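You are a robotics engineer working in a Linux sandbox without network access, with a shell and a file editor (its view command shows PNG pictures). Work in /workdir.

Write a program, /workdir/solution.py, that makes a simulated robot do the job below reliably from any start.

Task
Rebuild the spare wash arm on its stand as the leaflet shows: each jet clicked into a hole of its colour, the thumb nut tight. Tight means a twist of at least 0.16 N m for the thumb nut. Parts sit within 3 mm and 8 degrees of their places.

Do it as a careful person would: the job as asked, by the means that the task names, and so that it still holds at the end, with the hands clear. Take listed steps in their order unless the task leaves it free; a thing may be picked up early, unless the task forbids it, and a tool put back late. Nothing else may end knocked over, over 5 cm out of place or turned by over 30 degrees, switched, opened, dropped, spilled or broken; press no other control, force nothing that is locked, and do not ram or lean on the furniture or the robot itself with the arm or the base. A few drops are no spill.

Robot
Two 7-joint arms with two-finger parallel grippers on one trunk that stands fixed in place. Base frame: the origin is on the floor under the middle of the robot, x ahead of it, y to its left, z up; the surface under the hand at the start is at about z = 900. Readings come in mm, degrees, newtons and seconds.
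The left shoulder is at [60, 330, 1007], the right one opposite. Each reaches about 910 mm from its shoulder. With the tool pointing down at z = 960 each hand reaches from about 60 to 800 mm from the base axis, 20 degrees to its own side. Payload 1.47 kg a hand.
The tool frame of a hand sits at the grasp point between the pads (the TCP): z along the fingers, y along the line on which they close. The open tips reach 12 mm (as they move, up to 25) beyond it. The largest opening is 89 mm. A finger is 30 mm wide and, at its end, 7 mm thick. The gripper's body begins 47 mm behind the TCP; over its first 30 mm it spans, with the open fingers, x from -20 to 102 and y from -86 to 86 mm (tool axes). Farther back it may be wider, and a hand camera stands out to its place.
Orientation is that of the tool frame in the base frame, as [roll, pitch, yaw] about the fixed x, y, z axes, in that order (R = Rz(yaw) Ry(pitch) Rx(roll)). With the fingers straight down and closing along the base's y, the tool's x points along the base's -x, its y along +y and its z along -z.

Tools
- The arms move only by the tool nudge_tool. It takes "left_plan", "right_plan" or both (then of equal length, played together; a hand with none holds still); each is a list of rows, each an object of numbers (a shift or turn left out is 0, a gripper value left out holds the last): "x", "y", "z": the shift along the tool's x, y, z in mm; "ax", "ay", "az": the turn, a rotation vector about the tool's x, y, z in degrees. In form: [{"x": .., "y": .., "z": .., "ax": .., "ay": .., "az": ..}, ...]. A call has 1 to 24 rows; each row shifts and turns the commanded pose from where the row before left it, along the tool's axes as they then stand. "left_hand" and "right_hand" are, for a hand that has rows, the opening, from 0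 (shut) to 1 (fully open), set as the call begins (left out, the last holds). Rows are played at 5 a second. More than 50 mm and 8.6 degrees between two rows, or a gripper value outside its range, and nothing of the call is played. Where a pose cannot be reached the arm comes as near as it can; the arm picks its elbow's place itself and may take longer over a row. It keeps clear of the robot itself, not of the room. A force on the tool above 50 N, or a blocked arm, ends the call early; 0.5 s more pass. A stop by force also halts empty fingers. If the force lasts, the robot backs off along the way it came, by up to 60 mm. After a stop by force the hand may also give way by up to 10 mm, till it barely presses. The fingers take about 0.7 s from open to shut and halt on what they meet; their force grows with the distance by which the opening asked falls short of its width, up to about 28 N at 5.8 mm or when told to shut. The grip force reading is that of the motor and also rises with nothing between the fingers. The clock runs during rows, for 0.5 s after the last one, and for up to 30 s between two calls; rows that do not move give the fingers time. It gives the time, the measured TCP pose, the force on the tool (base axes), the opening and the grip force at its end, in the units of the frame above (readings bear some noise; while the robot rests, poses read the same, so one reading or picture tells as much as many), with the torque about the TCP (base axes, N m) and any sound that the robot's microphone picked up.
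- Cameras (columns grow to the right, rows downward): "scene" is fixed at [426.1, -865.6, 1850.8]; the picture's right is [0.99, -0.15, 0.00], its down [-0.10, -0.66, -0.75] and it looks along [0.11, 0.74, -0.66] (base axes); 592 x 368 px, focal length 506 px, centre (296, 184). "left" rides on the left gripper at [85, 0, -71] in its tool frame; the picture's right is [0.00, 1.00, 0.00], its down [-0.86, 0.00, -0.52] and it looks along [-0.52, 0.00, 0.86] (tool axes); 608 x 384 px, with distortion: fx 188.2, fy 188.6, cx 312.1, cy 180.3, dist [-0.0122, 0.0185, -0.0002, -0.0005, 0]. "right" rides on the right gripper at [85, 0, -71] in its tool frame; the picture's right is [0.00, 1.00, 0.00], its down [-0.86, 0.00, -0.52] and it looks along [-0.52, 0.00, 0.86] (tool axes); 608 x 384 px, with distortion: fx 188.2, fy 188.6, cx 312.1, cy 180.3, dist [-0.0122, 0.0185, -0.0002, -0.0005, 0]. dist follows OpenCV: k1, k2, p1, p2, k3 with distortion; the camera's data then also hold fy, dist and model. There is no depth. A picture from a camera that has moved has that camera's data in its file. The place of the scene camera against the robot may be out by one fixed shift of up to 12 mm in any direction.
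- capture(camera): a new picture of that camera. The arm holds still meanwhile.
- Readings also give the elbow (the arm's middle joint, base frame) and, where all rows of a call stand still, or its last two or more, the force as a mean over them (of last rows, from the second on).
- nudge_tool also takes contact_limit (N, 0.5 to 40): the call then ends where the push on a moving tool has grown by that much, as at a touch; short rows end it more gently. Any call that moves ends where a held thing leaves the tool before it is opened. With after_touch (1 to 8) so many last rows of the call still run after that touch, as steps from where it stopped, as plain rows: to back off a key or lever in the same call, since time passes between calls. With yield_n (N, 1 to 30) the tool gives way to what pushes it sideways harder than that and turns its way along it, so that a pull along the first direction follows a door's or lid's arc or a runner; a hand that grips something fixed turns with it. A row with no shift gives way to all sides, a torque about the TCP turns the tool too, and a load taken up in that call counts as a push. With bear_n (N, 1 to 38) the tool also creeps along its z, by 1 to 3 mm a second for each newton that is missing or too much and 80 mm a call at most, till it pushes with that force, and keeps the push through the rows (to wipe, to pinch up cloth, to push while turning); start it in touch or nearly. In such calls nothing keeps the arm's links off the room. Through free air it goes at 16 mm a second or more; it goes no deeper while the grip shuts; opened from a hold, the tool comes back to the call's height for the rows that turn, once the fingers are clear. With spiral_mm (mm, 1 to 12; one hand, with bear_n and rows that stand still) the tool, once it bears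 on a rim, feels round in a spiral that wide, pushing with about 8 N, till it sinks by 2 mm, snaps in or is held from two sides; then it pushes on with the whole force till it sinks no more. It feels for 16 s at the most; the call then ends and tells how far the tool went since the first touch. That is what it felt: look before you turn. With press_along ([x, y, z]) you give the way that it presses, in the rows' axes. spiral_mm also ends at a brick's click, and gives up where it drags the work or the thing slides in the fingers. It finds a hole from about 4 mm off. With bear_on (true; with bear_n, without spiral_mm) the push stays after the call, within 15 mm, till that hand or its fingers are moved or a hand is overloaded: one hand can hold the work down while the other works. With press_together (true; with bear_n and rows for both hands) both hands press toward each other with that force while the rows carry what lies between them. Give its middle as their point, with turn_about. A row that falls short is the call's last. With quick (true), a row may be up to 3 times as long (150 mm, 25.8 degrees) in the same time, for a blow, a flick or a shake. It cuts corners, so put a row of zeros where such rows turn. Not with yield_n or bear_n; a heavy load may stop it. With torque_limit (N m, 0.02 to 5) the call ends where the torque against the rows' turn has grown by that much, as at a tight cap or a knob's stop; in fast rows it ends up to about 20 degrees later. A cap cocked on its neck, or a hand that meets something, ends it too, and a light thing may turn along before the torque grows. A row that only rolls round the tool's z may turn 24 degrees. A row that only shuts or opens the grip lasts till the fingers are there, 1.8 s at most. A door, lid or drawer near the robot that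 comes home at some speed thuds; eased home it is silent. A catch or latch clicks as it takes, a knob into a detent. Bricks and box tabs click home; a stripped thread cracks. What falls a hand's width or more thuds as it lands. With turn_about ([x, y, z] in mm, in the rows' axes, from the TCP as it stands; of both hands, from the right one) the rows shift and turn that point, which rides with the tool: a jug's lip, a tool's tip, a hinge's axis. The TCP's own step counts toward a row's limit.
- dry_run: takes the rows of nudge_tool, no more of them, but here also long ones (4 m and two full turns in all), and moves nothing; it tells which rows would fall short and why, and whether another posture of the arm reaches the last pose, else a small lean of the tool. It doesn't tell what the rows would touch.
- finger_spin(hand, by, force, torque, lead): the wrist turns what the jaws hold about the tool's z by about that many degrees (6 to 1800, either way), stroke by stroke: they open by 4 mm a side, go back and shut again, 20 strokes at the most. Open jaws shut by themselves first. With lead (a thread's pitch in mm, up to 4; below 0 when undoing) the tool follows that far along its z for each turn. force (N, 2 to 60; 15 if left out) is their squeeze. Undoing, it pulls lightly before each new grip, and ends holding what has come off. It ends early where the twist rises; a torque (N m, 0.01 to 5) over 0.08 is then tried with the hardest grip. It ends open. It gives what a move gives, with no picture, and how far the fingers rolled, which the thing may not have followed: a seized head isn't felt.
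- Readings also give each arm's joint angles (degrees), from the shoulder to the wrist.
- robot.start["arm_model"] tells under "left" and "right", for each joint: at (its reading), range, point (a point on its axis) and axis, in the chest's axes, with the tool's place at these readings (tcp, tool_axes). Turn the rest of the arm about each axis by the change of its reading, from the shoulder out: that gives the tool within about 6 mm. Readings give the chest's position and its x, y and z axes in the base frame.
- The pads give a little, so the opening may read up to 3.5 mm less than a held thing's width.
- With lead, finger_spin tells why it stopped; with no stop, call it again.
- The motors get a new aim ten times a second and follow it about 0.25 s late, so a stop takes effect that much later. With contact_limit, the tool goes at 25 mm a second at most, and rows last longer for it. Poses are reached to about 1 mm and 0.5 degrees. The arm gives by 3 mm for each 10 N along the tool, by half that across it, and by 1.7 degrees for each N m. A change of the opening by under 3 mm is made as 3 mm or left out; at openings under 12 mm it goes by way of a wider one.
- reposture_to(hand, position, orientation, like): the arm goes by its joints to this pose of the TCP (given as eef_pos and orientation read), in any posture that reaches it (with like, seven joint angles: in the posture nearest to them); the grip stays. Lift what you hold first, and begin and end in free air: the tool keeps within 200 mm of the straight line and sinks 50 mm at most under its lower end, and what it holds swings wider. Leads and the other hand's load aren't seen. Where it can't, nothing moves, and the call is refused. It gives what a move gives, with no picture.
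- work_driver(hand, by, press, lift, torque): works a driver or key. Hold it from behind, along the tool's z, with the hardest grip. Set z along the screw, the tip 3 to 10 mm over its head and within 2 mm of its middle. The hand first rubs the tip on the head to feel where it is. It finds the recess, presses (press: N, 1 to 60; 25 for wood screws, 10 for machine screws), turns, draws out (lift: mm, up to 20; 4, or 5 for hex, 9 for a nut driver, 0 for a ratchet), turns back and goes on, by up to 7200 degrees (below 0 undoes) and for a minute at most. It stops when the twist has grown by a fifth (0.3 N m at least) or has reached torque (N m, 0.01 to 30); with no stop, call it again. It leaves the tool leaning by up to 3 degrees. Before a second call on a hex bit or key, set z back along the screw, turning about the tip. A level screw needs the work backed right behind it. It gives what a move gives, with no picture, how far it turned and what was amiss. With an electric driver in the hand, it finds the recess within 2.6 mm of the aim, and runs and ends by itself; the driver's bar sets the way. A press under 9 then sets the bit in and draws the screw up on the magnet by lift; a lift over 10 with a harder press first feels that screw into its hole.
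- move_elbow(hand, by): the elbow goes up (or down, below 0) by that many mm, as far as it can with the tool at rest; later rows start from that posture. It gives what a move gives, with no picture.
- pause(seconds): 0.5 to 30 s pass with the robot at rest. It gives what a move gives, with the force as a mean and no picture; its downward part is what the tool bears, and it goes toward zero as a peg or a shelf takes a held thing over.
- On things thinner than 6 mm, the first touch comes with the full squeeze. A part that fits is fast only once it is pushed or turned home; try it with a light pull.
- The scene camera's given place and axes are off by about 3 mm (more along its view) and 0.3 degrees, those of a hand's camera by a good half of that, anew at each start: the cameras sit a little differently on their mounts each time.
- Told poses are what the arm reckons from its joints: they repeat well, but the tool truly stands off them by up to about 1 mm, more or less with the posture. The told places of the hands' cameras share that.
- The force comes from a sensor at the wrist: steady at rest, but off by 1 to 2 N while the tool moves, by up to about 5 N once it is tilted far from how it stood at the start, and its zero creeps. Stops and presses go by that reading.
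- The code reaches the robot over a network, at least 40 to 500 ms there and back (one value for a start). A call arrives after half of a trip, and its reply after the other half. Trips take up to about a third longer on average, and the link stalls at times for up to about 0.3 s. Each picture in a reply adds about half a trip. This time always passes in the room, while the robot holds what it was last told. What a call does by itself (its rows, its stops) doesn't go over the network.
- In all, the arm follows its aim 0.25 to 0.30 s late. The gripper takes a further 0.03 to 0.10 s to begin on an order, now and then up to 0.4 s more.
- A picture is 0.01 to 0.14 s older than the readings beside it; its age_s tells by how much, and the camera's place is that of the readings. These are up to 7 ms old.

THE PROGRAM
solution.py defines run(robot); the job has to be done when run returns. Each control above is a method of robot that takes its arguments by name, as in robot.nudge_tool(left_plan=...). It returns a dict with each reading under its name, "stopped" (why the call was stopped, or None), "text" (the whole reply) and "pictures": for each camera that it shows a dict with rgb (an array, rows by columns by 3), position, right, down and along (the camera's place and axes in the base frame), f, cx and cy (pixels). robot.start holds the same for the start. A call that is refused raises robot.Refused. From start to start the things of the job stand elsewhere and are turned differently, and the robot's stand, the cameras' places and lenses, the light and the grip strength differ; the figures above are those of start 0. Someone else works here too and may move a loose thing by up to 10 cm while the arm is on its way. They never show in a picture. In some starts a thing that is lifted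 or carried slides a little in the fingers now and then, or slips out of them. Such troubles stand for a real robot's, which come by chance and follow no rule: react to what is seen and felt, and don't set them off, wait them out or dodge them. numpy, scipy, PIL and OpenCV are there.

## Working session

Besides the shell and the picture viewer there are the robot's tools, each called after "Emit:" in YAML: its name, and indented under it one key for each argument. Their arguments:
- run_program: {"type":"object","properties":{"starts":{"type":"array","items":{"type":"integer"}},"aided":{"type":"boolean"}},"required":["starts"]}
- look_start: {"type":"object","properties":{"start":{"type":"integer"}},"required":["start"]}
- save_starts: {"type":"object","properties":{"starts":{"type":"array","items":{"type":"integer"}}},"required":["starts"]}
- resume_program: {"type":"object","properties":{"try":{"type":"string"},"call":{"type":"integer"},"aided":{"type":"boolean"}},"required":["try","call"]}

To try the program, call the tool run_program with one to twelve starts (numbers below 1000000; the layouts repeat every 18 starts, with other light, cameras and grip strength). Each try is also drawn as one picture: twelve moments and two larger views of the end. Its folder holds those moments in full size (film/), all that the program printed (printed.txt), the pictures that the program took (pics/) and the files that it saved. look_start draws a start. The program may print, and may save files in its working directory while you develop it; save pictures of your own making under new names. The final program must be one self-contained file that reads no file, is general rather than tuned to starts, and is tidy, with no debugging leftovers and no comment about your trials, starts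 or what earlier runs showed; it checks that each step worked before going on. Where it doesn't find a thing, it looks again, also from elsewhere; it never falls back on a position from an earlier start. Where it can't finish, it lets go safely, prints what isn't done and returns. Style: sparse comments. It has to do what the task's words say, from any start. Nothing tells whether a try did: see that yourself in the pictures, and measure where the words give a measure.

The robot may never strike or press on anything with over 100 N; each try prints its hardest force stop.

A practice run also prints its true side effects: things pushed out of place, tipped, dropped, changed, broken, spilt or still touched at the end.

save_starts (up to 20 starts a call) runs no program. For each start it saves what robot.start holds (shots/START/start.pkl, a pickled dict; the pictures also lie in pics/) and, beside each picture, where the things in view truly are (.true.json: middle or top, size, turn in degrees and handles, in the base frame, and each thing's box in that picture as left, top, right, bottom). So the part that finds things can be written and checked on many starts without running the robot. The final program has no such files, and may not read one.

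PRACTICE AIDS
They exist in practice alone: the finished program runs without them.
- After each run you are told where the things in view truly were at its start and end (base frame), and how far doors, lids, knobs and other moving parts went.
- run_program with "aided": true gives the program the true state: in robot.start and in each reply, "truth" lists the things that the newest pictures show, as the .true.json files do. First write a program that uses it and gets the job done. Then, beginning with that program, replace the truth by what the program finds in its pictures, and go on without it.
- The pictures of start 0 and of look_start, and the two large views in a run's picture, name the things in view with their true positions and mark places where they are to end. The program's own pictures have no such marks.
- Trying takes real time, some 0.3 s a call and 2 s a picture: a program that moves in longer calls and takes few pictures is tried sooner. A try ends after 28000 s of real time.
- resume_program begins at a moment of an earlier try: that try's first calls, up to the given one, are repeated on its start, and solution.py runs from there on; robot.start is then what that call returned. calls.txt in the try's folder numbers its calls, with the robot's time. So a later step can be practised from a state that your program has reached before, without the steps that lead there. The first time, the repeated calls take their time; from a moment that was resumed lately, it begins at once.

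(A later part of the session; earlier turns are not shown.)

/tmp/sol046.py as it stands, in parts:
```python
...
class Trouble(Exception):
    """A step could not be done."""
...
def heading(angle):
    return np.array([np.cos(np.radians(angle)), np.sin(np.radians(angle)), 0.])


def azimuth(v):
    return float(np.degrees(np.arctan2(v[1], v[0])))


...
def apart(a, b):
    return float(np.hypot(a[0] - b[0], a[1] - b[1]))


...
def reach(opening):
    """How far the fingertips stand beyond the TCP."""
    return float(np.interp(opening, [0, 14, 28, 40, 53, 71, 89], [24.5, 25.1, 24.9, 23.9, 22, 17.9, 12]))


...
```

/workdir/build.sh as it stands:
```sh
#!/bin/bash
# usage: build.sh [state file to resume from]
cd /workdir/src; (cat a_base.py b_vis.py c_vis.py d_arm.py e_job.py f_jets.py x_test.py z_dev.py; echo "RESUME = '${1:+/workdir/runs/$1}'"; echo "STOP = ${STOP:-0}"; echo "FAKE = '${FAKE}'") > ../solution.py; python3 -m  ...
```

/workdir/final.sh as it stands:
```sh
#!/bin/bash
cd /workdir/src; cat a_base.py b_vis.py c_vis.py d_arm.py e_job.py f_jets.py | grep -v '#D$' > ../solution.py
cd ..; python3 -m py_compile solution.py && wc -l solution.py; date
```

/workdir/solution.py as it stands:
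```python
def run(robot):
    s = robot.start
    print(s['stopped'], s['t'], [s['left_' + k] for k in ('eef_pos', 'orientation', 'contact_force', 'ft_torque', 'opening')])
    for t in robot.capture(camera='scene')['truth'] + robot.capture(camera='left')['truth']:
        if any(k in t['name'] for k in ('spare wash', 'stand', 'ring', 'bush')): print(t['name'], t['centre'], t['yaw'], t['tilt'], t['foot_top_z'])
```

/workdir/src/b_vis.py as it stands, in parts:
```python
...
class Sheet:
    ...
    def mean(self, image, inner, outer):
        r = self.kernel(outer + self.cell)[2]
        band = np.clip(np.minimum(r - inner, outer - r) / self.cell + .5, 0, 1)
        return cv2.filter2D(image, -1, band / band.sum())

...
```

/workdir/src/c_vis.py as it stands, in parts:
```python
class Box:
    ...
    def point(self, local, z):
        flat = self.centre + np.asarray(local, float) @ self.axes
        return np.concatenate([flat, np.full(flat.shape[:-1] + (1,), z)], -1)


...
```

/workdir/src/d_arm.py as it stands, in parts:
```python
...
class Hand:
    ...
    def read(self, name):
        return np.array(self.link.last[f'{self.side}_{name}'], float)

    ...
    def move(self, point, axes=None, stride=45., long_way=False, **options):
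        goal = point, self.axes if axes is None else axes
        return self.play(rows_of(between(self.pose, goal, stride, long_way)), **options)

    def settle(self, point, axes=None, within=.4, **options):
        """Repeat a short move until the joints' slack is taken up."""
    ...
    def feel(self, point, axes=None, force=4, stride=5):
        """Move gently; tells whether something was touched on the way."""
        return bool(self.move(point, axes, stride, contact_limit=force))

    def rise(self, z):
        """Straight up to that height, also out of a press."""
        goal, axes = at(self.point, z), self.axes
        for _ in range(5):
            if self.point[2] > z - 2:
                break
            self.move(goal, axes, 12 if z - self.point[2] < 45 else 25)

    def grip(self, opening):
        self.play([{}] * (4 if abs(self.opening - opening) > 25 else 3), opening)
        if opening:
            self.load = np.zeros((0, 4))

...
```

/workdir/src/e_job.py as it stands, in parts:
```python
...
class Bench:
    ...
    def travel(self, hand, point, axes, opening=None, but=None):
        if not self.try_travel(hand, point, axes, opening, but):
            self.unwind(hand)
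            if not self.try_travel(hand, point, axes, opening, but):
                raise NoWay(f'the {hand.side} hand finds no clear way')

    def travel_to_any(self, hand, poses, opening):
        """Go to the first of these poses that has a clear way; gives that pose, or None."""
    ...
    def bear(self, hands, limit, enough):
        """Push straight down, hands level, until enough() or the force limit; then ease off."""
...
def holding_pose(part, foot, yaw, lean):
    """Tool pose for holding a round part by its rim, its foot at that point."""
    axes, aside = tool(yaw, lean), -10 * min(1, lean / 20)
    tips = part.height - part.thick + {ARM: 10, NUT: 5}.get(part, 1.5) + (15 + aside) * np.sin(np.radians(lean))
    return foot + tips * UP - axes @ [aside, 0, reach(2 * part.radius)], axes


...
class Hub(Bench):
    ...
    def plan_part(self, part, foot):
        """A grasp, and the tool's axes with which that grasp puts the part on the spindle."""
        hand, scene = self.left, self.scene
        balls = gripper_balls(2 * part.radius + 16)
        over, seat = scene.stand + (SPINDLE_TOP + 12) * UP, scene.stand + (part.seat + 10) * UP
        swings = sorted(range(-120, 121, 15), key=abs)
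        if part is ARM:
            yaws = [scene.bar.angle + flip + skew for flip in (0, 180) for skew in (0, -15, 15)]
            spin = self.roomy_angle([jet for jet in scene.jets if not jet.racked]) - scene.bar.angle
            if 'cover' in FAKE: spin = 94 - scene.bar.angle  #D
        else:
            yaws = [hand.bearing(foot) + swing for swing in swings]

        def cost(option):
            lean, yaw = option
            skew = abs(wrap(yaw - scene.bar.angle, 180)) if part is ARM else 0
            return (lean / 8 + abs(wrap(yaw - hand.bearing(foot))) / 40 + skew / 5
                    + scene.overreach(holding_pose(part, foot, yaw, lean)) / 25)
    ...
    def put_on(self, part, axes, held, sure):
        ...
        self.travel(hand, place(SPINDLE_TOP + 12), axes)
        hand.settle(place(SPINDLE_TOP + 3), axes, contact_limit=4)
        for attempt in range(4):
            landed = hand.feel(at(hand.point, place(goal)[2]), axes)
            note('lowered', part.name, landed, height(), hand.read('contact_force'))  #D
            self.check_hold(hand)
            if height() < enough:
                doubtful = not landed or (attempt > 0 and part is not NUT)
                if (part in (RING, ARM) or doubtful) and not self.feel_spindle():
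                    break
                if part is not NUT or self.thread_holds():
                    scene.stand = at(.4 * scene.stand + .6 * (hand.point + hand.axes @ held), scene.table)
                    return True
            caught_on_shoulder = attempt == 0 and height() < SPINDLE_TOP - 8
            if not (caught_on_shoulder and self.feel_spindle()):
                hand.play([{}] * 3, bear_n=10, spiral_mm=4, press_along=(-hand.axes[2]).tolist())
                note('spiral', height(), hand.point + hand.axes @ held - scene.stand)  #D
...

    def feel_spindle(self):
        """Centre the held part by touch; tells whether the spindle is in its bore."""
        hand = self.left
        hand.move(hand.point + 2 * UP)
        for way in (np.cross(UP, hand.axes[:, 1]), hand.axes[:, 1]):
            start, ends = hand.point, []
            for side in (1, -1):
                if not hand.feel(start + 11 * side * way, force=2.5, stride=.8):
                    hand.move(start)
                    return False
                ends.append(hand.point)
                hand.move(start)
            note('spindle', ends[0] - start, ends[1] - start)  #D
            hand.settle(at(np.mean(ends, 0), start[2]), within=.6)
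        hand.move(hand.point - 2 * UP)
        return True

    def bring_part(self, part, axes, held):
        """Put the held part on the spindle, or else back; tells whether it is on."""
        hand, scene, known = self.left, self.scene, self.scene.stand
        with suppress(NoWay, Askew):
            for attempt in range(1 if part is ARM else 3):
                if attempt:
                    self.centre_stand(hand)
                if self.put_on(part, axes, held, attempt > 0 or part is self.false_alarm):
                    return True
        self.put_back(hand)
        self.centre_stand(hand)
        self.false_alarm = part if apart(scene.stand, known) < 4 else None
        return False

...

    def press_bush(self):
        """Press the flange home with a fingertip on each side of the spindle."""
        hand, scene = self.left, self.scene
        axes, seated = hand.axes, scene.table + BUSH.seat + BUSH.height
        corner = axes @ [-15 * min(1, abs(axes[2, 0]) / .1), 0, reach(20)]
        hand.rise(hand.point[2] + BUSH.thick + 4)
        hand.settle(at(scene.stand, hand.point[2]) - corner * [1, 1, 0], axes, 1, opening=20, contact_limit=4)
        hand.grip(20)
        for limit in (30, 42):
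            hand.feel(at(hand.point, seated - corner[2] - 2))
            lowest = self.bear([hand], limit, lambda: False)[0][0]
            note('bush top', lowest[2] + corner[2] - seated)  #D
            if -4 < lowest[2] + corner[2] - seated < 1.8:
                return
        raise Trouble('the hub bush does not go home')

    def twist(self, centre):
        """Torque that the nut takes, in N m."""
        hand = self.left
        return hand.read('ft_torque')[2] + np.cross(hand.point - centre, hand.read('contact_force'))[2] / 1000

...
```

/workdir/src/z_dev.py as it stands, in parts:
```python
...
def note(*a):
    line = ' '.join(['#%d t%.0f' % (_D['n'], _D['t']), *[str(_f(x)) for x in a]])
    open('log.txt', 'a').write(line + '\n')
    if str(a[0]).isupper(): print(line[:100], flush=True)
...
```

```bash
cd /workdir; cat > dev/span.py <<'E'
import glob,re,sys,numpy as np
np.set_printoptions(suppress=True,precision=1,linewidth=200)
for name in ('wash arm','bearing ring'):
    R=[]
    for log in sorted(glob.glob('/workdir/runs/%s/log.txt'%sys.argv[1])):
        L=open(log).read().split('\n')
        for i,l in enumerate(L):
            if 'lowered '+name in l and 'spindle' in L[i+1] and 'spindle' in L[i+2]:
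                v=[np.array(m.split(),float) for k in (1,2) for m in re.findall(r'\[(.*?)\]',L[i+k])]
                n=[np.hypot(*x[:2]) for x in v]
                R.append((log[14:-8],n,np.hypot(*(v[0]-v[1])[:2]),np.hypot(*(v[2]-v[3])[:2]),np.hypot(*((v[0]+v[1]+v[2]+v[3])/2)[:2])))
    print(name,len(R))
    print(np.sort([r[2] for r in R]));print(np.sort([r[3] for r in R]));print('shift',np.sort([r[4] for r in R]))
    for r in sorted(R,key=lambda r:-r[4])[:6]: print(r[0],np.array(r[1]),np.array(r[2:]))
E
python3 dev/span.py '0[456]*'; sed -n 119,139p runs/064_start912345/calls.txt
```

```text
wash arm 63
[2.2 6.3 6.8 8.7 8.8 8.8 8.9 9.  9.  9.  9.1 9.1 9.1 9.1 9.1 9.2 9.2 9.2 9.2 9.2 9.2 9.2 9.2 9.2 9.3 9.3 9.3 9.3 9.3 9.3 9.3 9.3 9.3 9.4 9.4 9.4 9.4 9.4 9.4 9.4 9.4 9.4 9.4 9.4 9.5 9.5 9.5 9.5 9.5
 9.5 9.5 9.5 9.5 9.5 9.6 9.6 9.6 9.7 9.7 9.7 9.7 9.7 9.7]
[2.8 5.3 6.7 6.8 8.6 9.1 9.1 9.1 9.2 9.2 9.2 9.2 9.2 9.2 9.3 9.3 9.3 9.3 9.3 9.3 9.3 9.3 9.3 9.4 9.4 9.4 9.4 9.4 9.4 9.4 9.4 9.4 9.4 9.4 9.4 9.4 9.5 9.5 9.5 9.5 9.5 9.5 9.5 9.5 9.5 9.6 9.6 9.6 9.6
 9.6 9.6 9.6 9.6 9.6 9.7 9.7 9.7 9.7 9.7 9.8 9.8 9.8 9.9]
shift [0.1 0.2 0.2 0.3 0.3 0.4 0.4 0.4 0.4 0.5 0.5 0.5 0.6 0.7 0.7 0.8 0.8 0.8 0.8 0.8 0.8 0.8 0.9 0.9 0.9 0.9 1.  1.  1.  1.1 1.1 1.1 1.1 1.1 1.1 1.2 1.2 1.2 1.2 1.2 1.2 1.2 1.2 1.3 1.3 1.3 1.3 1.4 1.5
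 1.5 1.5 1.5 1.7 1.7 1.8 1.9 1.9 2.2 2.3 2.4 2.6 2.9 3. ]
044_start2 [5.  1.3 0.5 4.9] [6.3 5.3 3. ]
061_start17 [1.6 0.6 0.9 6. ] [2.2 6.8 2.9]
060_start12 [5.6 1.1 0.3 2.5] [6.8 2.8 2.6]
061_start10 [7.  2.5 5.1 4.3] [9.5 9.4 2.4]
043_start10 [6.8 2.7 4.8 4.8] [9.6 9.6 2.3]
060_start2 [6.6 2.7 4.2 5.2] [9.3 9.4 2.2]
bearing ring 108
[0.4 0.5 0.6 0.6 0.6 0.7 0.8 0.8 0.8 0.8 0.8 0.8 0.8 0.9 0.9 0.9 0.9 0.9 0.9 0.9 0.9 0.9 0.9 1.  1.  1.  1.  1.  1.  1.1 1.1 1.1 1.1 1.1 1.1 1.1 1.1 1.1 1.1 1.1 1.1 1.2 1.2 1.2 1.2 1.2 1.2 1.2 1.3
 1.3 1.3 1.3 1.3 1.3 1.3 1.3 1.4 1.4 1.4 1.4 1.4 1.4 1.4 1.5 1.5 1.5 1.5 1.5 1.6 1.6 1.7 2.6 2.8 2.9 3.1 3.1 3.1 3.2 3.2 3.3 3.3 3.3 3.3 3.3 3.4 3.4 3.4 3.4 3.5 3.5 3.5 3.6 3.6 3.6 3.6 3.6 3.6 3.6
 3.7 3.7 3.7 3.7 3.7 3.8 3.8 3.8 3.8 3.9]
[0.5 0.6 0.7 0.8 0.8 0.8 0.8 0.9 0.9 0.9 0.9 0.9 0.9 0.9 0.9 0.9 0.9 1.  1.  1.  1.  1.  1.  1.  1.1 1.1 1.1 1.1 1.1 1.1 1.1 1.1 1.1 1.1 1.1 1.1 1.1 1.2 1.2 1.2 1.2 1.2 1.2 1.2 1.2 1.2 1.3 1.3 1.3
 1.3 1.3 1.3 1.3 1.3 1.3 1.3 1.3 1.4 1.4 1.4 1.4 1.4 1.4 1.4 1.4 1.4 1.5 1.5 1.6 1.6 1.6 1.6 2.2 3.4 3.4 3.5 3.5 3.5 3.5 3.6 3.6 3.6 3.6 3.6 3.6 3.7 3.7 3.7 3.7 3.7 3.8 3.8 3.8 3.8 3.8 3.9 3.9 3.9
 3.9 3.9 3.9 3.9 3.9 4.  4.  4.  4.  4.1]
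shift [0.1 0.2 0.2 0.2 0.3 0.3 0.3 0.3 0.4 0.4 0.4 0.4 0.4 0.4 0.5 0.5 0.5 0.5 0.5 0.5 0.5 0.5 0.5 0.5 0.5 0.6 0.6 0.6 0.6 0.6 0.6 0.6 0.6 0.7 0.7 0.7 0.7 0.7 0.7 0.7 0.7 0.7 0.7 0.7 0.7 0.7 0.7 0.7 0.7
 0.8 0.8 0.8 0.8 0.8 0.8 0.9 0.9 0.9 0.9 0.9 0.9 0.9 0.9 0.9 0.9 0.9 1.  1.  1.  1.  1.  1.  1.  1.  1.1 1.1 1.2 1.2 1.3 1.4 1.5 1.5 1.5 1.5 1.5 1.6 1.8 1.8 1.8 1.8 1.8 1.8 1.9 1.9 1.9 2.  2.  2.
 2.  2.1 2.1 2.1 2.2 2.2 2.2 2.2 2.2 2.2]
046_start265 [3.2 0.3 0.6 3.4] [3.3 3.9 2.2]
043_start14 [3.8 0.2 2.6 1.3] [3.6 3.9 2.2]
060_start5 [3.7 0.1 2.9 1. ] [3.5 3.9 2.2]
042_start2 [4.  0.1 1.2 2.4] [3.8 3.6 2.2]
046_start262 [3.2 0.2 1.2 2.6] [3.2 3.7 2.2]
060_start10 [3.8 0.6 1.7 2. ] [3.6 3.8 2.2]
119 209.6 s nudge_tool
120 213.9 s nudge_tool
121 214.9 s nudge_tool
122 217.4 s nudge_tool
123 218.6 s nudge_tool
124 220.1 s nudge_tool
125 221.1 s nudge_tool
126 222.1 s nudge_tool
127 223.1 s nudge_tool
128 224.1 s nudge_tool
129 225.1 s nudge_tool
130 226.1 s nudge_tool
131 227.2 s nudge_tool
132 228.6 s nudge_tool
133 229.8 s nudge_tool
134 231.9 s nudge_tool
135 232.9 s nudge_tool
136 233.8 s nudge_tool
137 234.8 s nudge_tool
138 237.3 s nudge_tool
139 238.9 s nudge_tool
```

```bash
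cd /workdir; for r in 044_start2 061_start17 060_start12 060_start1 061_start3; do echo == $r; grep -A16 'lowered wash arm' runs/$r/log.txt | grep 'lowered\|spindle\|bush top\|bear' | cut -c1-130; done; grep -h 'lowered wash arm' runs/0[456]*/log.txt | sed 's/.*\[//; s/\]//' | awk '{print $3}' | sort -n | tr '\n' ' '
```

```text
== 044_start2
#169 t324 lowered wash arm True 52.2 [-0.4 -0.2 -2.3]
#174 t331 spindle [ 2.8 -4.2 -0.1] [-0.6 1.1 4.5]
#184 t344 spindle [-0.5 0.1 -0.1] [ 4.2 2.5 -0.1]
#210 t382 lowered hub bush True 85.79 [-0.4 -0.2 -0.5]
#230 t414 bear [30.1] [53.] [18.6] [[-7.2 5.5]]
#231 t417 bush top 0.04
#253 t451 lowered rinse rose True 103.49 [-1.3 0.5 -0.3]
== 061_start17
#111 t172 lowered wash arm True 51.3 [ 0.5 -0.8 -3.4]
#116 t178 spindle [ 1.5 -0.6 -0.6] [-0.6 0.1 0.1]
#121 t185 spindle [-0.8 -0.3 -0.4] [ 5.4 2.6 -0.1]
#150 t218 lowered hub bush True 119.0 [-0.1 -0.4 -0.4]
#151 t225    > nudge_tool stopped in row 3 (left hand): it sank and bears again, or is held from two sides; the commanded pose is 
#152 t226 lowered hub bush True 101.2 [ 0. -0.4 -0.2]
#153 t233    > nudge_tool stopped in row 3 (left hand): it sank and bears again, or is held from two sides; the commanded pose is 
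#154 t234 lowered hub bush True 86.9 [ 0. -0.4 -0.4]
#159 t240 spindle [ 0.2 0. -0.2] [-0.1 0. -0.4]
#163 t245 spindle [-0.2 -0.4 -0.1] [ 0.3 0.3 -0.3]
== 060_start12
#110 t171 lowered wash arm True 52.2 [ 0. -0.4 -2.1]
#115 t177 spindle [ 2.6 -5.  1.7] [-0.5 1.  1.6]
#125 t187 spindle [-0.3 0.  0.1] [2.4 0.8 0.2]
#153 t220 lowered hub bush True 102.9 [ 0.2 -0.3 -0.4]
#158 t226 spindle [ 0.8 -0.6 -0.3] [-1.7 1.  0.2]
#164 t233 spindle [-0.5 -0.4 -0.3] [1.3 2.9 0.1]
#167 t237 lowered hub bush True 75.5 [-0.2 -0.5 0. ]
#172 t242 spindle [0.3 0.1 0.7] [-0.5 0.4 -0.3]
#176 t246 spindle [ 0.8 -0.6 1. ] [0.1 0.1 0.5]
#194 t271 bear [31.4] [40.8] [17.7] [[-8.1 3.8]]
#195 t274 bush top 0.19
== 060_start1
#112 t171 lowered wash arm True 51.91 [ 0.5 -1. -2.2]
#117 t179 spindle [ 2.3 -4.9 0.1] [-1.5 3.5 -0.4]
#122 t186 spindle [-4.3 -2.5 0.2] [3.8 2.2 0.6]
#143 t214 lowered hub bush True 74.9 [ 0.7 -0.7 -1.2]
#161 t239 bear [31.5] [39.8] [17.1] [[-8.8 5. ]]
#162 t241 bush top 0.19
#185 t270 lowered rinse rose True 90.21 [ 0.4 -0.1 0.8]
== 061_start3
#107 t195 lowered wash arm True 51.9 [ 0.2 -0.2 -1.9]
#112 t204 spindle [ 3.4 -4.5 -0.3] [-2.3 2.2 -0.3]
#118 t213 spindle [-3.3 -2.2 -0.2] [ 5.1 2.5 -0.4]
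#144 t251 lowered hub bush True 73.7 [ 0.3 -0.3 0.5]
#163 t281 bear [31.2] [46.6] [16.1] [[-6.6 5.4]]
#164 t284 bush top -0.46
#186 t315 lowered rinse rose True 90.21 [ 0. -0.1 0.9]
-3.4 -3.1 -3. -2.8 -2.8 -2.8 -2.7 -2.7 -2.7 -2.6 -2.6 -2.6 -2.6 -2.6 -2.5 -2.5 -2.5 -2.5 -2.5 -2.5 -2.4 -2.4 -2.4 -2.4 -2.4 -2.4 -2.3 -2.3 -2.3 -2.3 -2.3 -2.3 -2.3 -2.2 -2.2 -2.2 -2.2 -2.2 -2.2 -2.2 -2.1 -2.1 -2.1 -2.1 -2.1 -2.1 -2.1 -2. -2. -2. -2. -2. -1.9 -1.9 -1.9 -1.9 -1.9 -1.8 -1.8 -1.8 -1.7 -1.6 -1.5 
```

```bash
cd /workdir; python3 - <<'E'
p='src/e_job.py'; s=open(p).read()
old=s[s.index("    def feel_spindle(self):"):s.index("    def bring_part(self")]
new='''    def feel_spindle(self, part):
        """Centre the held part by touch; tells whether the spindle is in its bore."""
        hand = self.left
        lift, play = (4, 7.5) if part is ARM else (2, 0)
        hand.move(hand.point + lift * UP)
        for way in (np.cross(UP, hand.axes[:, 1]), hand.axes[:, 1]):
            start = hand.point
            for _ in range(3):
                ends = []
                for side in (1, -1):
                    touched = hand.feel(start + 11 * side * way, force=2.5, stride=.8)
                    ends.append(hand.point)
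                    hand.move(start)
                    if not touched:
                        return False
                note('spindle', ends[0] - start, ends[1] - start)  #D
                if apart(*ends) >= play:
                    hand.settle(at(np.mean(ends, 0), start[2]), within=.6)
                    break
        hand.move(hand.point - lift * UP)
        return True

'''
s=s.replace(old,new)
s=s.replace("self.feel_spindle()","self.feel_spindle(part)")
old=s[s.index("    def press_bush(self):"):s.index("    def twist(self")]
new='''    def centre_arm(self):
        """Take the mounted arm by its hub and bring its bore under the bush."""
        hand, scene = self.left, self.scene
        hand.rise(scene.table + SPINDLE_TOP + 42)
        poses = [holding_pose(ARM, scene.stand + (ARM.seat + 75) * UP, scene.bar.angle + flip, lean)
                 for lean, flip in product((0, 10, 20), (180, 0))]
        above = self.travel_to_any(hand, poses, 2 * ARM.radius + 18)
        if above:
            hand.feel(above[0] - 75 * UP)
            hand.grip(0)
            self.feel_spindle(ARM)
            hand.grip(2 * ARM.radius + 14)
            hand.rise(above[0][2])

    def press_bush(self):
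        """Press the flange home with a fingertip on each side of the spindle."""
        hand, scene = self.left, self.scene
        axes, seated = hand.axes, scene.stand + (BUSH.seat + BUSH.height) * UP
        home = seated - axes @ [-15 * min(1, abs(axes[2, 0]) / .1), 0, reach(20)]
        hand.rise(hand.point[2] + BUSH.thick + 4)
        for limit in (30, 42, 42, 42):
            hand.settle(at(home, hand.point[2]), axes, 1, opening=20, contact_limit=4)
            hand.grip(20)
            hand.feel(at(hand.point, home[2] - 2))
            proud = self.bear([hand], limit, lambda: False)[0][0][2] - home[2]
            note('bush top', proud)  #D
            if -4 < proud < 1.8:
                return
            hand.rise(hand.point[2] + 5)
            if proud > 15:
                note('RECENTRE', proud)  #D
                self.centre_arm()
                self.travel(hand, home + 45 * UP, axes)
        raise Trouble('the hub bush does not go home')

'''
s=s.replace(old,new)
s=s.replace("""        if part is ARM:
            angle = azimuth(hand.axes @ self.arm_in_hand) % 180
""","""        if part is ARM:
            if 'offarm' in FAKE: hand.move(hand.point + 3 * UP); hand.settle(hand.point + np.random.uniform(3.2, 4.4) * heading(np.random.uniform(0, 360))); hand.move(hand.point - 3 * UP)  #D
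            angle = azimuth(hand.axes @ self.arm_in_hand) % 180
""")
open(p,'w').write(s)
E
grep -n "scene.stand = \|scene.stand, " src/*.py | grep "=" | cut -c1-170; grep -n "def centre_stand" -A22 src/b_vis.py src/c_vis.py | tail -14; grep -n "def find_stand" -A16 src/b_vis.py src/c_vis.py | tail -8
```

```text
src/e_job.py:140:        scene.stand = rough
src/e_job.py:144:        scene, sheet = self.scene, Sheet(self.scene.stand, BASE_RADIUS + 15, 1.5)
src/e_job.py:159:                scene.stand = exact
src/e_job.py:173:            scene.stand = at(found[0], scene.table)
src/e_job.py:187:        scene.stand, scene.bar = at(centre, scene.table), Box(centre, azimuth(direction) % 180, BAR_HALF)
src/e_job.py:353:            bar = Box(scene.stand, angle, BAR_HALF)
src/e_job.py:375:        hand.play(rows_of([turned(hand.pose, scene.stand, step) for step in steps]) + [{}] * 4, contact_limit=5)
src/e_job.py:376:        scene.bar = Box(scene.stand, (azimuth(hand.axes[:, 0])) % 180, BAR_HALF)
src/e_job.py:383:        scene, known, top = self.scene, self.scene.stand, self.scene.parts[part]
src/e_job.py:388:                scene.stand = known
src/e_job.py:546:                    scene.stand = at(.4 * scene.stand + .6 * (hand.point + hand.axes @ held), scene.table)
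src/e_job.py:599:        self.false_alarm = part if apart(scene.stand, known) < 4 else None
src/e_job.py:621:            scene.bar = Box(scene.stand, angle, BAR_HALF)
src/x_test.py:54:                    a = np.random.uniform(0, 360); job.scene.stand = job.scene.stand + np.random.uniform(25, 70) * heading(a)
src/x_test.py:55:                    if ARM in job.scene.mounted: job.scene.bar = Box(job.scene.stand, job.scene.bar.angle, BAR_HALF)
src/b_vis.py-252-    dark = cv2.GaussianBlur(profile, (0, 1), 1.6 * width) - cv2.GaussianBlur(profile, (0, 1), .5 * width)
src/b_vis.py-253-    good = (dark.max(1) > 1.5) & (view.sample(view.free, points).min(1) > .99)
src/b_vis.py-254-    if good.sum() < 50:
src/b_vis.py-255-        return None
src/b_vis.py-256-    edge = points[good, dark.argmax(1)[good], :2]
src/b_vis.py-257-
src/b_vis.py-258-    def errors(p):
src/b_vis.py-259-        return np.linalg.norm(edge - p[:2], axis=1) - p[2]
src/b_vis.py-260-
src/b_vis.py-261-    fit = least_squares(errors, [*guess[:2], BASE_RADIUS], loss='soft_l1')
src/b_vis.py-262-    fit = least_squares(errors, fit.x, loss='cauchy', f_scale=.4)
src/b_vis.py-263-    if (abs(fit.fun) < .8).sum() >= 45 and abs(fit.x[2] - BASE_RADIUS) < 2.5:
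src/b_vis.py-264-        return at(fit.x, guess[2])
src/b_vis.py-265-
src/b_vis.py-248-    origin = guess + BASE_TOP * UP
src/b_vis.py-249-    points = origin + spokes[:, None] * radii[:, None]
src/b_vis.py-250-    profile = cv2.blur(view.sample(view.tint('light'), points), (1, 3))
src/b_vis.py-251-    width = view.grain(origin) / .2
src/b_vis.py-252-    dark = cv2.GaussianBlur(profile, (0, 1), 1.6 * width) - cv2.GaussianBlur(profile, (0, 1), .5 * width)
src/b_vis.py-253-    good = (dark.max(1) > 1.5) & (view.sample(view.free, points).min(1) > .99)
src/b_vis.py-254-    if good.sum() < 50:
src/b_vis.py-255-        return None
```

```bash
cd /workdir; FAKE=offarm STOP=3 ./build.sh
```

```text
2341 ../solution.py
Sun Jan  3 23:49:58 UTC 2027
```

Emit:
run_program:
  starts: [912345,0,2,3,9,12,16,17]
  aided: true

```text
start 912345: the program ran to its end; ended at 294 s after 180 calls; force stops 0; side effects: none; picture: runs/068_start912345/film.png
truly, at the start (base frame, mm): spindle stand middle [640.0, 119.0, 959.0], turned -3.0 degrees; bearing ring middle [605.0, 353.0, 910.0], turned -94.0 degrees; spare wash arm middle [474.0, 135.0, 913.0], turned -90.0 degrees; hub bush middle [695.0, 347.0, 920.0], turned -94.0 degrees; rinse rose middle [700.0, 425.0, 911.0], turned -94.0 degrees; thumb nut middle [610.0, 433.0, 913.0], turned -94.0 degrees; spray jet middle [608.0, -248.0, 920.0], turned -90.0 degrees; spray jet middle [616.0, -124.0, 909.0], turned -4.0 degrees; spray jet middle [572.0, -91.0, 909.0], turned 77.0 degrees; spray jet middle [653.0, -248.0, 920.0], turned -90.0 degrees; spray jet middle [698.0, -192.0, 920.0], turned -90.0 degrees; spray jet middle [563.0, -248.0, 920.0], turned -90.0 degrees; spray jet middle [698.0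, -248.0, 920.0], turned -90.0 degrees; spray jet middle [523.0, -187.0, 909.0], turned -89.0 degrees; jet tray middle [630.0, -220.0, 910.0], turned -90.0 degrees
truly, at the end (base frame, mm): spindle stand middle [640.0, 119.0, 959.0], turned -3.0 degrees; spare wash arm middle [639.0, 119.0, 965.0], turned -74.0 degrees; hub bush middle [640.0, 118.0, 974.0], turned -116.0 degrees; rinse rose middle [700.0, 425.0, 911.0], turned -94.0 degrees; thumb nut middle [610.0, 433.0, 913.0], turned -94.0 degrees; spray jet middle [608.0, -248.0, 920.0], turned -90.0 degrees; spray jet middle [616.0, -124.0, 909.0], turned -4.0 degrees; spray jet middle [572.0, -91.0, 909.0], turned 77.0 degrees; spray jet middle [653.0, -248.0, 920.0], turned -90.0 degrees; spray jet middle [698.0, -192.0, 920.0], turned -90.0 degrees; spray jet middle [563.0, -248.0, 920.0], turned -90.0 degrees; spray jet middle [698.0, -248.0, 920.0], turned -90.0 degrees; spray jet middle [523.0, -187.0, 909.0], turned -89.0 degrees; hub parts tray middle [652.0, 390.0, 911.0], turned -94.0 degrees
#49 t104 AGAIN bearing ring
#180 t294 END

start 0: the program ran to its end; ended at 296 s after 221 calls; force stops 0; side effects: none; picture: runs/068_start0/film.png
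truly, at the start (base frame, mm): spindle stand middle [640.0, 106.0, 959.0], turned -87.0 degrees; bearing ring middle [589.0, 250.0, 906.0], turned 27.0 degrees; spare wash arm middle [495.0, 82.0, 913.0], turned -87.0 degrees; hub bush middle [675.0, 350.0, 920.0], turned -90.0 degrees; rinse rose middle [675.0, 428.0, 911.0], turned -90.0 degrees; thumb nut middle [585.0, 430.0, 913.0], turned -90.0 degrees; spray jet middle [607.0, -246.0, 920.0], turned -91.0 degrees; spray jet middle [585.0, -89.0, 909.0], turned -143.0 degrees; spray jet middle [593.0, -124.0, 909.0], turned 97.0 degrees; spray jet middle [652.0, -247.0, 920.0], turned -91.0 degrees; spray jet middle [699.0, -192.0, 920.0], turned -91.0 degrees; spray jet middle [562.0, -245.0, 920.0], turned -91.0 degrees; spray jet middle [697.0, -248.0, 920.0], turned -91.0 degrees; spray jet middle [642.0, -136.0, 909.0], turned -28.0 degrees; jet tray middle [631.0, -218.0, 910.0], turned -91.0 degrees
truly, at the end (base frame, mm): spindle stand middle [641.0, 106.0, 959.0], turned -87.0 degrees; bearing ring middle [641.0, 107.0, 946.0], turned 16.0 degrees; spare wash arm middle [641.0, 107.0, 965.0], turned -68.0 degrees; hub bush middle [641.0, 107.0, 974.0], turned -124.0 degrees; rinse rose middle [675.0, 428.0, 911.0], turned -90.0 degrees; thumb nut middle [585.0, 430.0, 913.0], turned -90.0 degrees; spray jet middle [607.0, -246.0, 920.0], turned -91.0 degrees; spray jet middle [585.0, -89.0, 909.0], turned -143.0 degrees; spray jet middle [593.0, -124.0, 909.0], turned 97.0 degrees; spray jet middle [652.0, -247.0, 920.0], turned -91.0 degrees; spray jet middle [699.0, -192.0, 920.0], turned -91.0 degrees; spray jet middle [562.0, -245.0, 920.0], turned -91.0 degrees; spray jet middle [697.0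, -248.0, 920.0], turned -91.0 degrees; spray jet middle [642.0, -136.0, 909.0], turned -28.0 degrees; hub parts tray middle [630.0, 390.0, 911.0], turned -90.0 degrees
#167 t224 RECENTRE 19.8
#221 t296 END

start 2: the program ran to its end; ended at 352 s after 210 calls; force stops 0; side effects: none; picture: runs/068_start2/film.png
truly, at the start (base frame, mm): spindle stand middle [605.0, -42.0, 959.0], turned -97.0 degrees; bearing ring middle [582.0, 91.0, 906.0], turned 179.0 degrees; spare wash arm middle [482.0, 35.0, 913.0], turned -89.0 degrees; hub bush middle [675.0, 200.0, 920.0], turned -90.0 degrees; rinse rose middle [675.0, 278.0, 911.0], turned -90.0 degrees; thumb nut middle [585.0, 280.0, 913.0], turned -90.0 degrees; spray jet middle [608.0, -398.0, 920.0], turned -90.0 degrees; spray jet middle [510.0, -326.0, 909.0], turned 55.0 degrees; spray jet middle [567.0, -253.0, 909.0], turned 73.0 degrees; spray jet middle [653.0, -398.0, 920.0], turned -90.0 degrees; spray jet middle [698.0, -342.0, 920.0], turned -90.0 degrees; spray jet middle [563.0, -398.0, 920.0], turned -90.0 degrees; spray jet middle [698.0, -398.0, 920.0], turned -90.0 degrees; spray jet middle [655.0, -227.0, 909.0], turned 166.0 degrees; hub parts tray middle [630.0, 240.0, 911.0], turned -90.0 degrees
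truly, at the end (base frame, mm): spindle stand middle [605.0, -42.0, 959.0], turned -97.0 degrees; bearing ring middle [606.0, -42.0, 946.0], turned 169.0 degrees; spare wash arm middle [605.0, -41.0, 965.0], turned -60.0 degrees; hub bush middle [606.0, -41.0, 974.0], turned -116.0 degrees; rinse rose middle [675.0, 278.0, 911.0], turned -90.0 degrees; thumb nut middle [585.0, 280.0, 913.0], turned -90.0 degrees; spray jet middle [608.0, -398.0, 920.0], turned -90.0 degrees; spray jet middle [510.0, -326.0, 909.0], turned 55.0 degrees; spray jet middle [567.0, -253.0, 909.0], turned 73.0 degrees; spray jet middle [653.0, -398.0, 920.0], turned -90.0 degrees; spray jet middle [698.0, -342.0, 920.0], turned -90.0 degrees; spray jet middle [563.0, -398.0, 920.0], turned -90.0 degrees; spray jet middle [698.0, -398.0, 920.0], turned -90.0 degrees; spray jet middle [655.0, -227.0, 909.0], turned 166.0 degrees; jet tray middle [630.0, -370.0, 910.0], turned -90.0 degrees; sixth-size steel pan middle [570.0, 760.0, 920.0], turned 90.0 degrees
truly, parts that move: label drawer slides from 0 (shut) to 240 (open) mm: 0 at the start, 0 to 0 on the way, 0 at the end
#156 t264 RECENTRE 20.08
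#210 t352 END

start 3: the program ran to its end; ended at 366 s after 224 calls; force stops 0; side effects: none; picture: runs/068_start3/film.png
truly, at the start (base frame, mm): spindle stand middle [642.0, -30.0, 959.0], turned -93.0 degrees; bearing ring middle [613.0, 234.0, 910.0], turned -2.0 degrees; spare wash arm middle [484.0, -33.0, 913.0], turned -84.0 degrees; hub bush middle [678.0, 256.0, 920.0], turned -79.0 degrees; rinse rose middle [664.0, 333.0, 911.0], turned -79.0 degrees; thumb nut middle [575.0, 318.0, 913.0], turned -79.0 degrees; spray jet middle [608.0, -348.0, 920.0], turned -90.0 degrees; spray jet middle [660.0, -261.0, 916.0], turned -96.0 degrees; spray jet middle [630.0, -204.0, 909.0], turned -74.0 degrees; spray jet middle [653.0, -348.0, 920.0], turned -90.0 degrees; spray jet middle [698.0, -292.0, 920.0], turned -90.0 degrees; spray jet middle [563.0, -348.0, 920.0], turned -90.0 degrees; spray jet middle [698.0, -348.0, 920.0], turned -90.0 degrees; spray jet middle [509.0, -328.0, 909.0], turned -171.0 degrees; jet tray middle [630.0, -320.0, 910.0], turned -90.0 degrees; label drawer middle [351.0, -100.0, 771.0], slid to 0.0 (shut 0.0, open 240.0)
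truly, at the end (base frame, mm): spindle stand middle [642.0, -30.0, 959.0], turned -93.0 degrees; bearing ring middle [643.0, -30.0, 946.0], turned 8.0 degrees; spare wash arm middle [644.0, -30.0, 965.0], turned -60.0 degrees; hub bush middle [643.0, -30.0, 974.0], turned -122.0 degrees; rinse rose middle [664.0, 333.0, 911.0], turned -79.0 degrees; thumb nut middle [575.0, 318.0, 913.0], turned -79.0 degrees; spray jet middle [608.0, -348.0, 920.0], turned -90.0 degrees; spray jet middle [660.0, -261.0, 916.0], turned -96.0 degrees; spray jet middle [630.0, -204.0, 909.0], turned -74.0 degrees; spray jet middle [653.0, -348.0, 920.0], turned -90.0 degrees; spray jet middle [698.0, -292.0, 920.0], turned -90.0 degrees; spray jet middle [563.0, -348.0, 920.0], turned -90.0 degrees; spray jet middle [698.0, -348.0, 920.0], turned -90.0 degrees; spray jet middle [509.0, -328.0, 909.0], turned -171.0 degrees; jet tray middle [630.0, -320.0, 910.0], turned -90.0 degrees; hub parts tray middle [627.0, 287.0, 911.0], turned -79.0 degrees
truly, parts that move: label drawer slides from 0 (shut) to 240 (open) mm: 0 at the start, 0 to 0 on the way, 0 at the end
#173 t282 RECENTRE 19.77
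#224 t366 END

start 9: the program ran to its end; ended at 323 s after 234 calls; force stops 0; side effects: none; picture: runs/068_start9/film.png
truly, at the start (base frame, mm): spindle stand middle [647.0, 41.0, 959.0], turned -90.0 degrees; bearing ring middle [618.0, 190.0, 906.0], turned -152.0 degrees; spare wash arm middle [526.0, 168.0, 913.0], turned -90.0 degrees; hub bush middle [744.0, 295.0, 920.0], turned -95.0 degrees; rinse rose middle [751.0, 373.0, 911.0], turned -95.0 degrees; thumb nut middle [661.0, 382.0, 913.0], turned -95.0 degrees; spray jet middle [658.0, -298.0, 921.0], turned -90.0 degrees; spray jet middle [703.0, -242.0, 921.0], turned -90.0 degrees; spray jet middle [586.0, -187.0, 909.0], turned -62.0 degrees; spray jet middle [703.0, -298.0, 921.0], turned -90.0 degrees; spray jet middle [748.0, -242.0, 921.0], turned -90.0 degrees; spray jet middle [613.0, -298.0, 921.0], turned -90.0 degrees; spray jet middle [748.0, -298.0, 921.0], turned -90.0 degrees; spray jet middle [643.0, -188.0, 909.0], turned -32.0 degrees; label drawer middle [401.0, -50.0, 771.0], slid to 0.0 (shut 0.0, open 240.0)
truly, at the end (base frame, mm): spindle stand middle [647.0, 41.0, 959.0], turned -90.0 degrees; bearing ring middle [646.0, 42.0, 946.0], turned -160.0 degrees; spare wash arm middle [648.0, 42.0, 965.0], turned -66.0 degrees; hub bush middle [647.0, 42.0, 974.0], turned -117.0 degrees; rinse rose middle [751.0, 373.0, 911.0], turned -95.0 degrees; thumb nut middle [661.0, 382.0, 913.0], turned -95.0 degrees; spray jet middle [658.0, -298.0, 921.0], turned -90.0 degrees; spray jet middle [703.0, -242.0, 921.0], turned -90.0 degrees; spray jet middle [586.0, -187.0, 909.0], turned -62.0 degrees; spray jet middle [703.0, -298.0, 921.0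], turned -90.0 degrees; spray jet middle [748.0, -242.0, 921.0], turned -90.0 degrees; spray jet middle [613.0, -298.0, 921.0], turned -90.0 degrees; spray jet middle [748.0, -298.0, 921.0], turned -90.0 degrees; spray jet middle [643.0, -188.0, 909.0], turned -32.0 degrees
truly, parts that move: label drawer slides from 0 (shut) to 240 (open) mm: 0 at the start, 0 to 0 on the way, 0 at the end
#180 t248 RECENTRE 19.52
#234 t323 END

start 12: the program ran to its end; ended at 356 s after 246 calls; force stops 0; side effects: none; picture: runs/068_start12/film.png
truly, at the start (base frame, mm): spindle stand middle [587.0, 55.0, 959.0], turned 75.0 degrees; bearing ring middle [596.0, 198.0, 906.0], turned -104.0 degrees; spare wash arm middle [436.0, 21.0, 913.0], turned 86.0 degrees; hub bush middle [640.0, 304.0, 920.0], turned -93.0 degrees; rinse rose middle [644.0, 382.0, 911.0], turned -93.0 degrees; thumb nut middle [554.0, 388.0, 913.0], turned -93.0 degrees; spray jet middle [552.0, -299.0, 921.0], turned -87.0 degrees; spray jet middle [609.0, -126.0, 909.0], turned -128.0 degrees; spray jet middle [557.0, -131.0, 909.0], turned 98.0 degrees; spray jet middle [597.0, -297.0, 921.0], turned -87.0 degrees; spray jet middle [640.0, -239.0, 921.0], turned -87.0 degrees; spray jet middle [507.0, -301.0, 921.0], turned -87.0 degrees; spray jet middle [642.0, -295.0, 921.0], turned -87.0 degrees; spray jet middle [599.0, -184.0, 909.0], turned 56.0 degrees; jet tray middle [573.0, -270.0, 910.0], turned -87.0 degrees
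truly, at the end (base frame, mm): spindle stand middle [587.0, 55.0, 959.0], turned 75.0 degrees; spare wash arm middle [587.0, 55.0, 965.0], turned 120.0 degrees; hub bush middle [588.0, 54.0, 974.0], turned -119.0 degrees; rinse rose middle [644.0, 382.0, 911.0], turned -93.0 degrees; thumb nut middle [554.0, 388.0, 913.0], turned -93.0 degrees; spray jet middle [552.0, -299.0, 921.0], turned -87.0 degrees; spray jet middle [609.0, -126.0, 909.0], turned -128.0 degrees; spray jet middle [557.0, -131.0, 909.0], turned 98.0 degrees; spray jet middle [597.0, -297.0, 921.0], turned -87.0 degrees; spray jet middle [640.0, -239.0, 921.0], turned -87.0 degrees; spray jet middle [507.0, -301.0, 921.0], turned -87.0 degrees; spray jet middle [642.0, -295.0, 921.0], turned -87.0 degrees; spray jet middle [599.0, -184.0, 909.0], turned 56.0 degrees; hub parts tray middle [597.0, 346.0, 911.0], turned -93.0 degrees; jet tray middle [573.0, -270.0, 910.0], turned -87.0 degrees
#197 t286 RECENTRE 20.19
#246 t356 END

start 16: the program ran to its end; ended at 342 s after 222 calls; force stops 0; side effects: none; picture: runs/068_start16/film.png
truly, at the start (base frame, mm): spindle stand middle [594.0, 50.0, 959.0], turned -35.0 degrees; bearing ring middle [531.0, 338.0, 910.0], turned 155.0 degrees; spare wash arm middle [517.0, 224.0, 913.0], turned -10.0 degrees; hub bush middle [617.0, 363.0, 920.0], turned -86.0 degrees; rinse rose middle [611.0, 440.0, 911.0], turned -86.0 degrees; thumb nut middle [521.0, 436.0, 913.0], turned -86.0 degrees; spray jet middle [608.0, -248.0, 920.0], turned -90.0 degrees; spray jet middle [521.0, -135.0, 909.0], turned -59.0 degrees; spray jet middle [640.0, -80.0, 909.0], turned -33.0 degrees; spray jet middle [653.0, -248.0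, 920.0], turned -90.0 degrees; spray jet middle [698.0, -192.0, 920.0], turned -90.0 degrees; spray jet middle [563.0, -248.0, 920.0], turned -90.0 degrees; spray jet middle [698.0, -248.0, 920.0], turned -90.0 degrees; spray jet middle [598.0, -123.0, 909.0], turned 71.0 degrees; jet tray middle [630.0, -220.0, 910.0], turned -90.0 degrees; label drawer middle [351.0, 0.0, 771.0], slid to 0.0 (shut 0.0, open 240.0)
truly, at the end (base frame, mm): spindle stand middle [594.0, 49.0, 959.0], turned -35.0 degrees; bearing ring middle [593.0, 50.0, 946.0], turned -143.0 degrees; spare wash arm middle [594.0, 49.0, 965.0], turned -60.0 degrees; hub bush middle [594.0, 49.0, 974.0], turned -116.0 degrees; rinse rose middle [611.0, 440.0, 911.0], turned -86.0 degrees; thumb nut middle [521.0, 436.0, 913.0], turned -86.0 degrees; spray jet middle [608.0, -248.0, 920.0], turned -90.0 degrees; spray jet middle [521.0, -135.0, 909.0], turned -59.0 degrees; spray jet middle [640.0, -80.0, 909.0], turned -33.0 degrees; spray jet middle [653.0, -248.0, 920.0], turned -90.0 degrees; spray jet middle [698.0, -192.0, 920.0], turned -90.0 degrees; spray jet middle [563.0, -248.0, 920.0], turned -90.0 degrees; spray jet middle [698.0, -248.0, 920.0], turned -90.0 degrees; spray jet middle [598.0, -123.0, 909.0], turned 71.0 degrees; hub parts tray middle [569.0, 399.0, 911.0], turned -86.0 degrees
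truly, parts that move: label drawer slides from 0 (shut) to 240 (open) mm: 0 at the start, 0 to 0 on the way, 0 at the end
#169 t262 RECENTRE 20.0
#222 t342 END

start 17: the program ran to its end; ended at 320 s after 214 calls; force stops 0; side effects: none; picture: runs/068_start17/film.png
truly, at the start (base frame, mm): spindle stand middle [590.0, 30.0, 959.0], turned -90.0 degrees; bearing ring middle [562.0, 156.0, 906.0], turned -58.0 degrees; spare wash arm middle [450.0, 32.0, 913.0], turned -85.0 degrees; hub bush middle [666.0, 273.0, 920.0], turned -98.0 degrees; rinse rose middle [678.0, 350.0, 911.0], turned -98.0 degrees; thumb nut middle [589.0, 365.0, 913.0], turned -98.0 degrees; spray jet middle [558.0, -298.0, 921.0], turned -90.0 degrees; spray jet middle [530.0, -149.0, 909.0], turned -170.0 degrees; spray jet middle [570.0, -175.0, 909.0], turned -86.0 degrees; spray jet middle [603.0, -298.0, 921.0], turned -90.0 degrees; spray jet middle [648.0, -242.0, 921.0], turned -90.0 degrees; spray jet middle [513.0, -298.0, 921.0], turned -90.0 degrees; spray jet middle [648.0, -298.0, 921.0], turned -90.0 degrees; spray jet middle [489.0, -190.0, 909.0], turned 47.0 degrees; jet tray middle [580.0, -270.0, 910.0], turned -90.0 degrees
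truly, at the end (base frame, mm): spindle stand middle [590.0, 30.0, 959.0], turned -90.0 degrees; bearing ring middle [591.0, 31.0, 946.0], turned -70.0 degrees; spare wash arm middle [591.0, 30.0, 965.0], turned -66.0 degrees; hub bush middle [591.0, 31.0, 974.0], turned -125.0 degrees; rinse rose middle [678.0, 350.0, 911.0], turned -98.0 degrees; thumb nut middle [589.0, 365.0, 913.0], turned -98.0 degrees; spray jet middle [558.0, -298.0, 921.0], turned -90.0 degrees; spray jet middle [530.0, -149.0, 909.0], turned -170.0 degrees; spray jet middle [570.0, -175.0, 909.0], turned -86.0 degrees; spray jet middle [603.0, -298.0, 921.0], turned -90.0 degrees; spray jet middle [648.0, -242.0, 921.0], turned -90.0 degrees; spray jet middle [513.0, -298.0, 921.0], turned -90.0 degrees; spray jet middle [648.0, -298.0, 921.0], turned -90.0 degrees; spray jet middle [489.0, -190.0, 909.0], turned 47.0 degrees; jet tray middle [580.0, -270.0, 910.0], turned -90.0 degrees; hub parts tray middle [628.0, 319.0, 911.0], turned -98.0 degrees
#162 t244 RECENTRE 20.19
#214 t320 END
```

```bash
cd /workdir; python3 dev/span.py '068*' | head -4; grep -A12 RECENTRE runs/068_start12/log.txt | cut -c1-120; ./final.sh; python3 dev/lint.py; cp solution.py final_v7.py; diff final_v6.py final_v7.py
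```

```text
wash arm 8
[8.  9.3 9.4 9.4 9.4 9.5 9.5 9.6]
[9.1 9.2 9.4 9.4 9.5 9.5 9.6 9.7]
shift [0.1 0.2 0.9 1.1 1.2 1.2 1.4 1.5]
#197 t286 RECENTRE 20.19
#205 t299 spindle [ 0.8 -1.1 4.5] [ 0.1 -0.7 4.5]
#209 t303 spindle [ 0.3 -1.  4.5] [-0.1 -0.5 4.5]
#213 t308 spindle [ 0.1 -0.9 4.5] [-0.1 -0.4 4.5]
#217 t313 spindle [ 0. -0.2 0. ] [1. 0.1 0. ]
#221 t318 spindle [-0.8 -0.4 0.2] [1.2 0.6 0.1]
#225 t323 spindle [-0.2 0.5 0.3] [0. 0.4 0.3]
#242 t348    > nudge_tool stopped in row 1 (left hand): the held thing left the tool; the commanded pose is now the meas
#242 t348 bear [28.6] [44.4] [18.2] [[-6.3 2.9]]
#243 t351 bush top 0.49
#246 t356 END
2156 solution.py
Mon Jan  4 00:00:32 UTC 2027
attrs never read set()
1454c1454
<                 if (part in (RING, ARM) or doubtful) and not self.feel_spindle():
---
>                 if (part in (RING, ARM) or doubtful) and not self.feel_spindle(part):
1460c1460
<             if not (caught_on_shoulder and self.feel_spindle()):
---
>             if not (caught_on_shoulder and self.feel_spindle(part)):
1475c1475
<     def feel_spindle(self):
---
>     def feel_spindle(self, part):
1478c1478,1479
<         hand.move(hand.point + 2 * UP)
---
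>         lift, play = (4, 7.5) if part is ARM else (2, 0)
>         hand.move(hand.point + lift * UP)
1480,1482c1481,1486
<             start, ends = hand.point, []
<             for side in (1, -1):
<                 if not hand.feel(start + 11 * side * way, force=2.5, stride=.8):
---
>             start = hand.point
>             for _ in range(3):
>                 ends = []
>                 for side in (1, -1):
>                     touched = hand.feel(start + 11 * side * way, force=2.5, stride=.8)
>                     ends.append(hand.point)
1484,1488c1488,1493
<                     return False
<                 ends.append(hand.point)
<                 hand.move(start)
<             hand.settle(at(np.mean(ends, 0), start[2]), within=.6)
<         hand.move(hand.point - 2 * UP)
---
>                     if not touched:
>                         return False
>                 if apart(*ends) >= play:
>                     hand.settle(at(np.mean(ends, 0), start[2]), within=.6)
>                     break
>         hand.move(hand.point - lift * UP)
1528a1534,1547
>     def centre_arm(self):
>         """Take the mounted arm by its hub and bring its bore under the bush."""
>         hand, scene = self.left, self.scene
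>         hand.rise(scene.table + SPINDLE_TOP + 42)
>         poses = [holding_pose(ARM, scene.stand + (ARM.seat + 75) * UP, scene.bar.angle + flip, lean)
>                  for lean, flip in product((0, 10, 20), (180, 0))]
>         above = self.travel_to_any(hand, poses, 2 * ARM.radius + 18)
>         if above:
>             hand.feel(above[0] - 75 * UP)
>             hand.grip(0)
>             self.feel_spindle(ARM)
>             hand.grip(2 * ARM.radius + 14)
>             hand.rise(above[0][2])
> 
1532,1533c1551,1552
<         axes, seated = hand.axes, scene.table + BUSH.seat + BUSH.height
<         corner = axes @ [-15 * min(1, abs(axes[2, 0]) / .1), 0, reach(20)]
---
>         axes, seated = hand.axes, scene.stand + (BUSH.seat + BUSH.height) * UP
>         home = seated - axes @ [-15 * min(1, abs(axes[2, 0]) / .1), 0, reach(20)]
1535,1540c1554,1559
<         hand.settle(at(scene.stand, hand.point[2]) - corner * [1, 1, 0], axes, 1, opening=20, contact_limit=4)
<         hand.grip(20)
<         for limit in (30, 42):
<             hand.feel(at(hand.point, seated - corner[2] - 2))
<             lowest = self.bear([hand], limit, lambda: False)[0][0]
<             if -4 < lowest[2] + corner[2] - seated < 1.8:
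---
>         for limit in (30, 42, 42, 42):
>             hand.settle(at(home, hand.point[2]), axes, 1, opening=20, contact_limit=4)
>             hand.grip(20)
>             hand.feel(at(hand.point, home[2] - 2))
>             proud = self.bear([hand], limit, lambda: False)[0][0][2] - home[2]
>             if -4 < proud < 1.8:
1541a1561,1564
>             hand.rise(hand.point[2] + 5)
>             if proud > 15:
>                 self.centre_arm()
>                 self.travel(hand, home + 45 * UP, axes)
```

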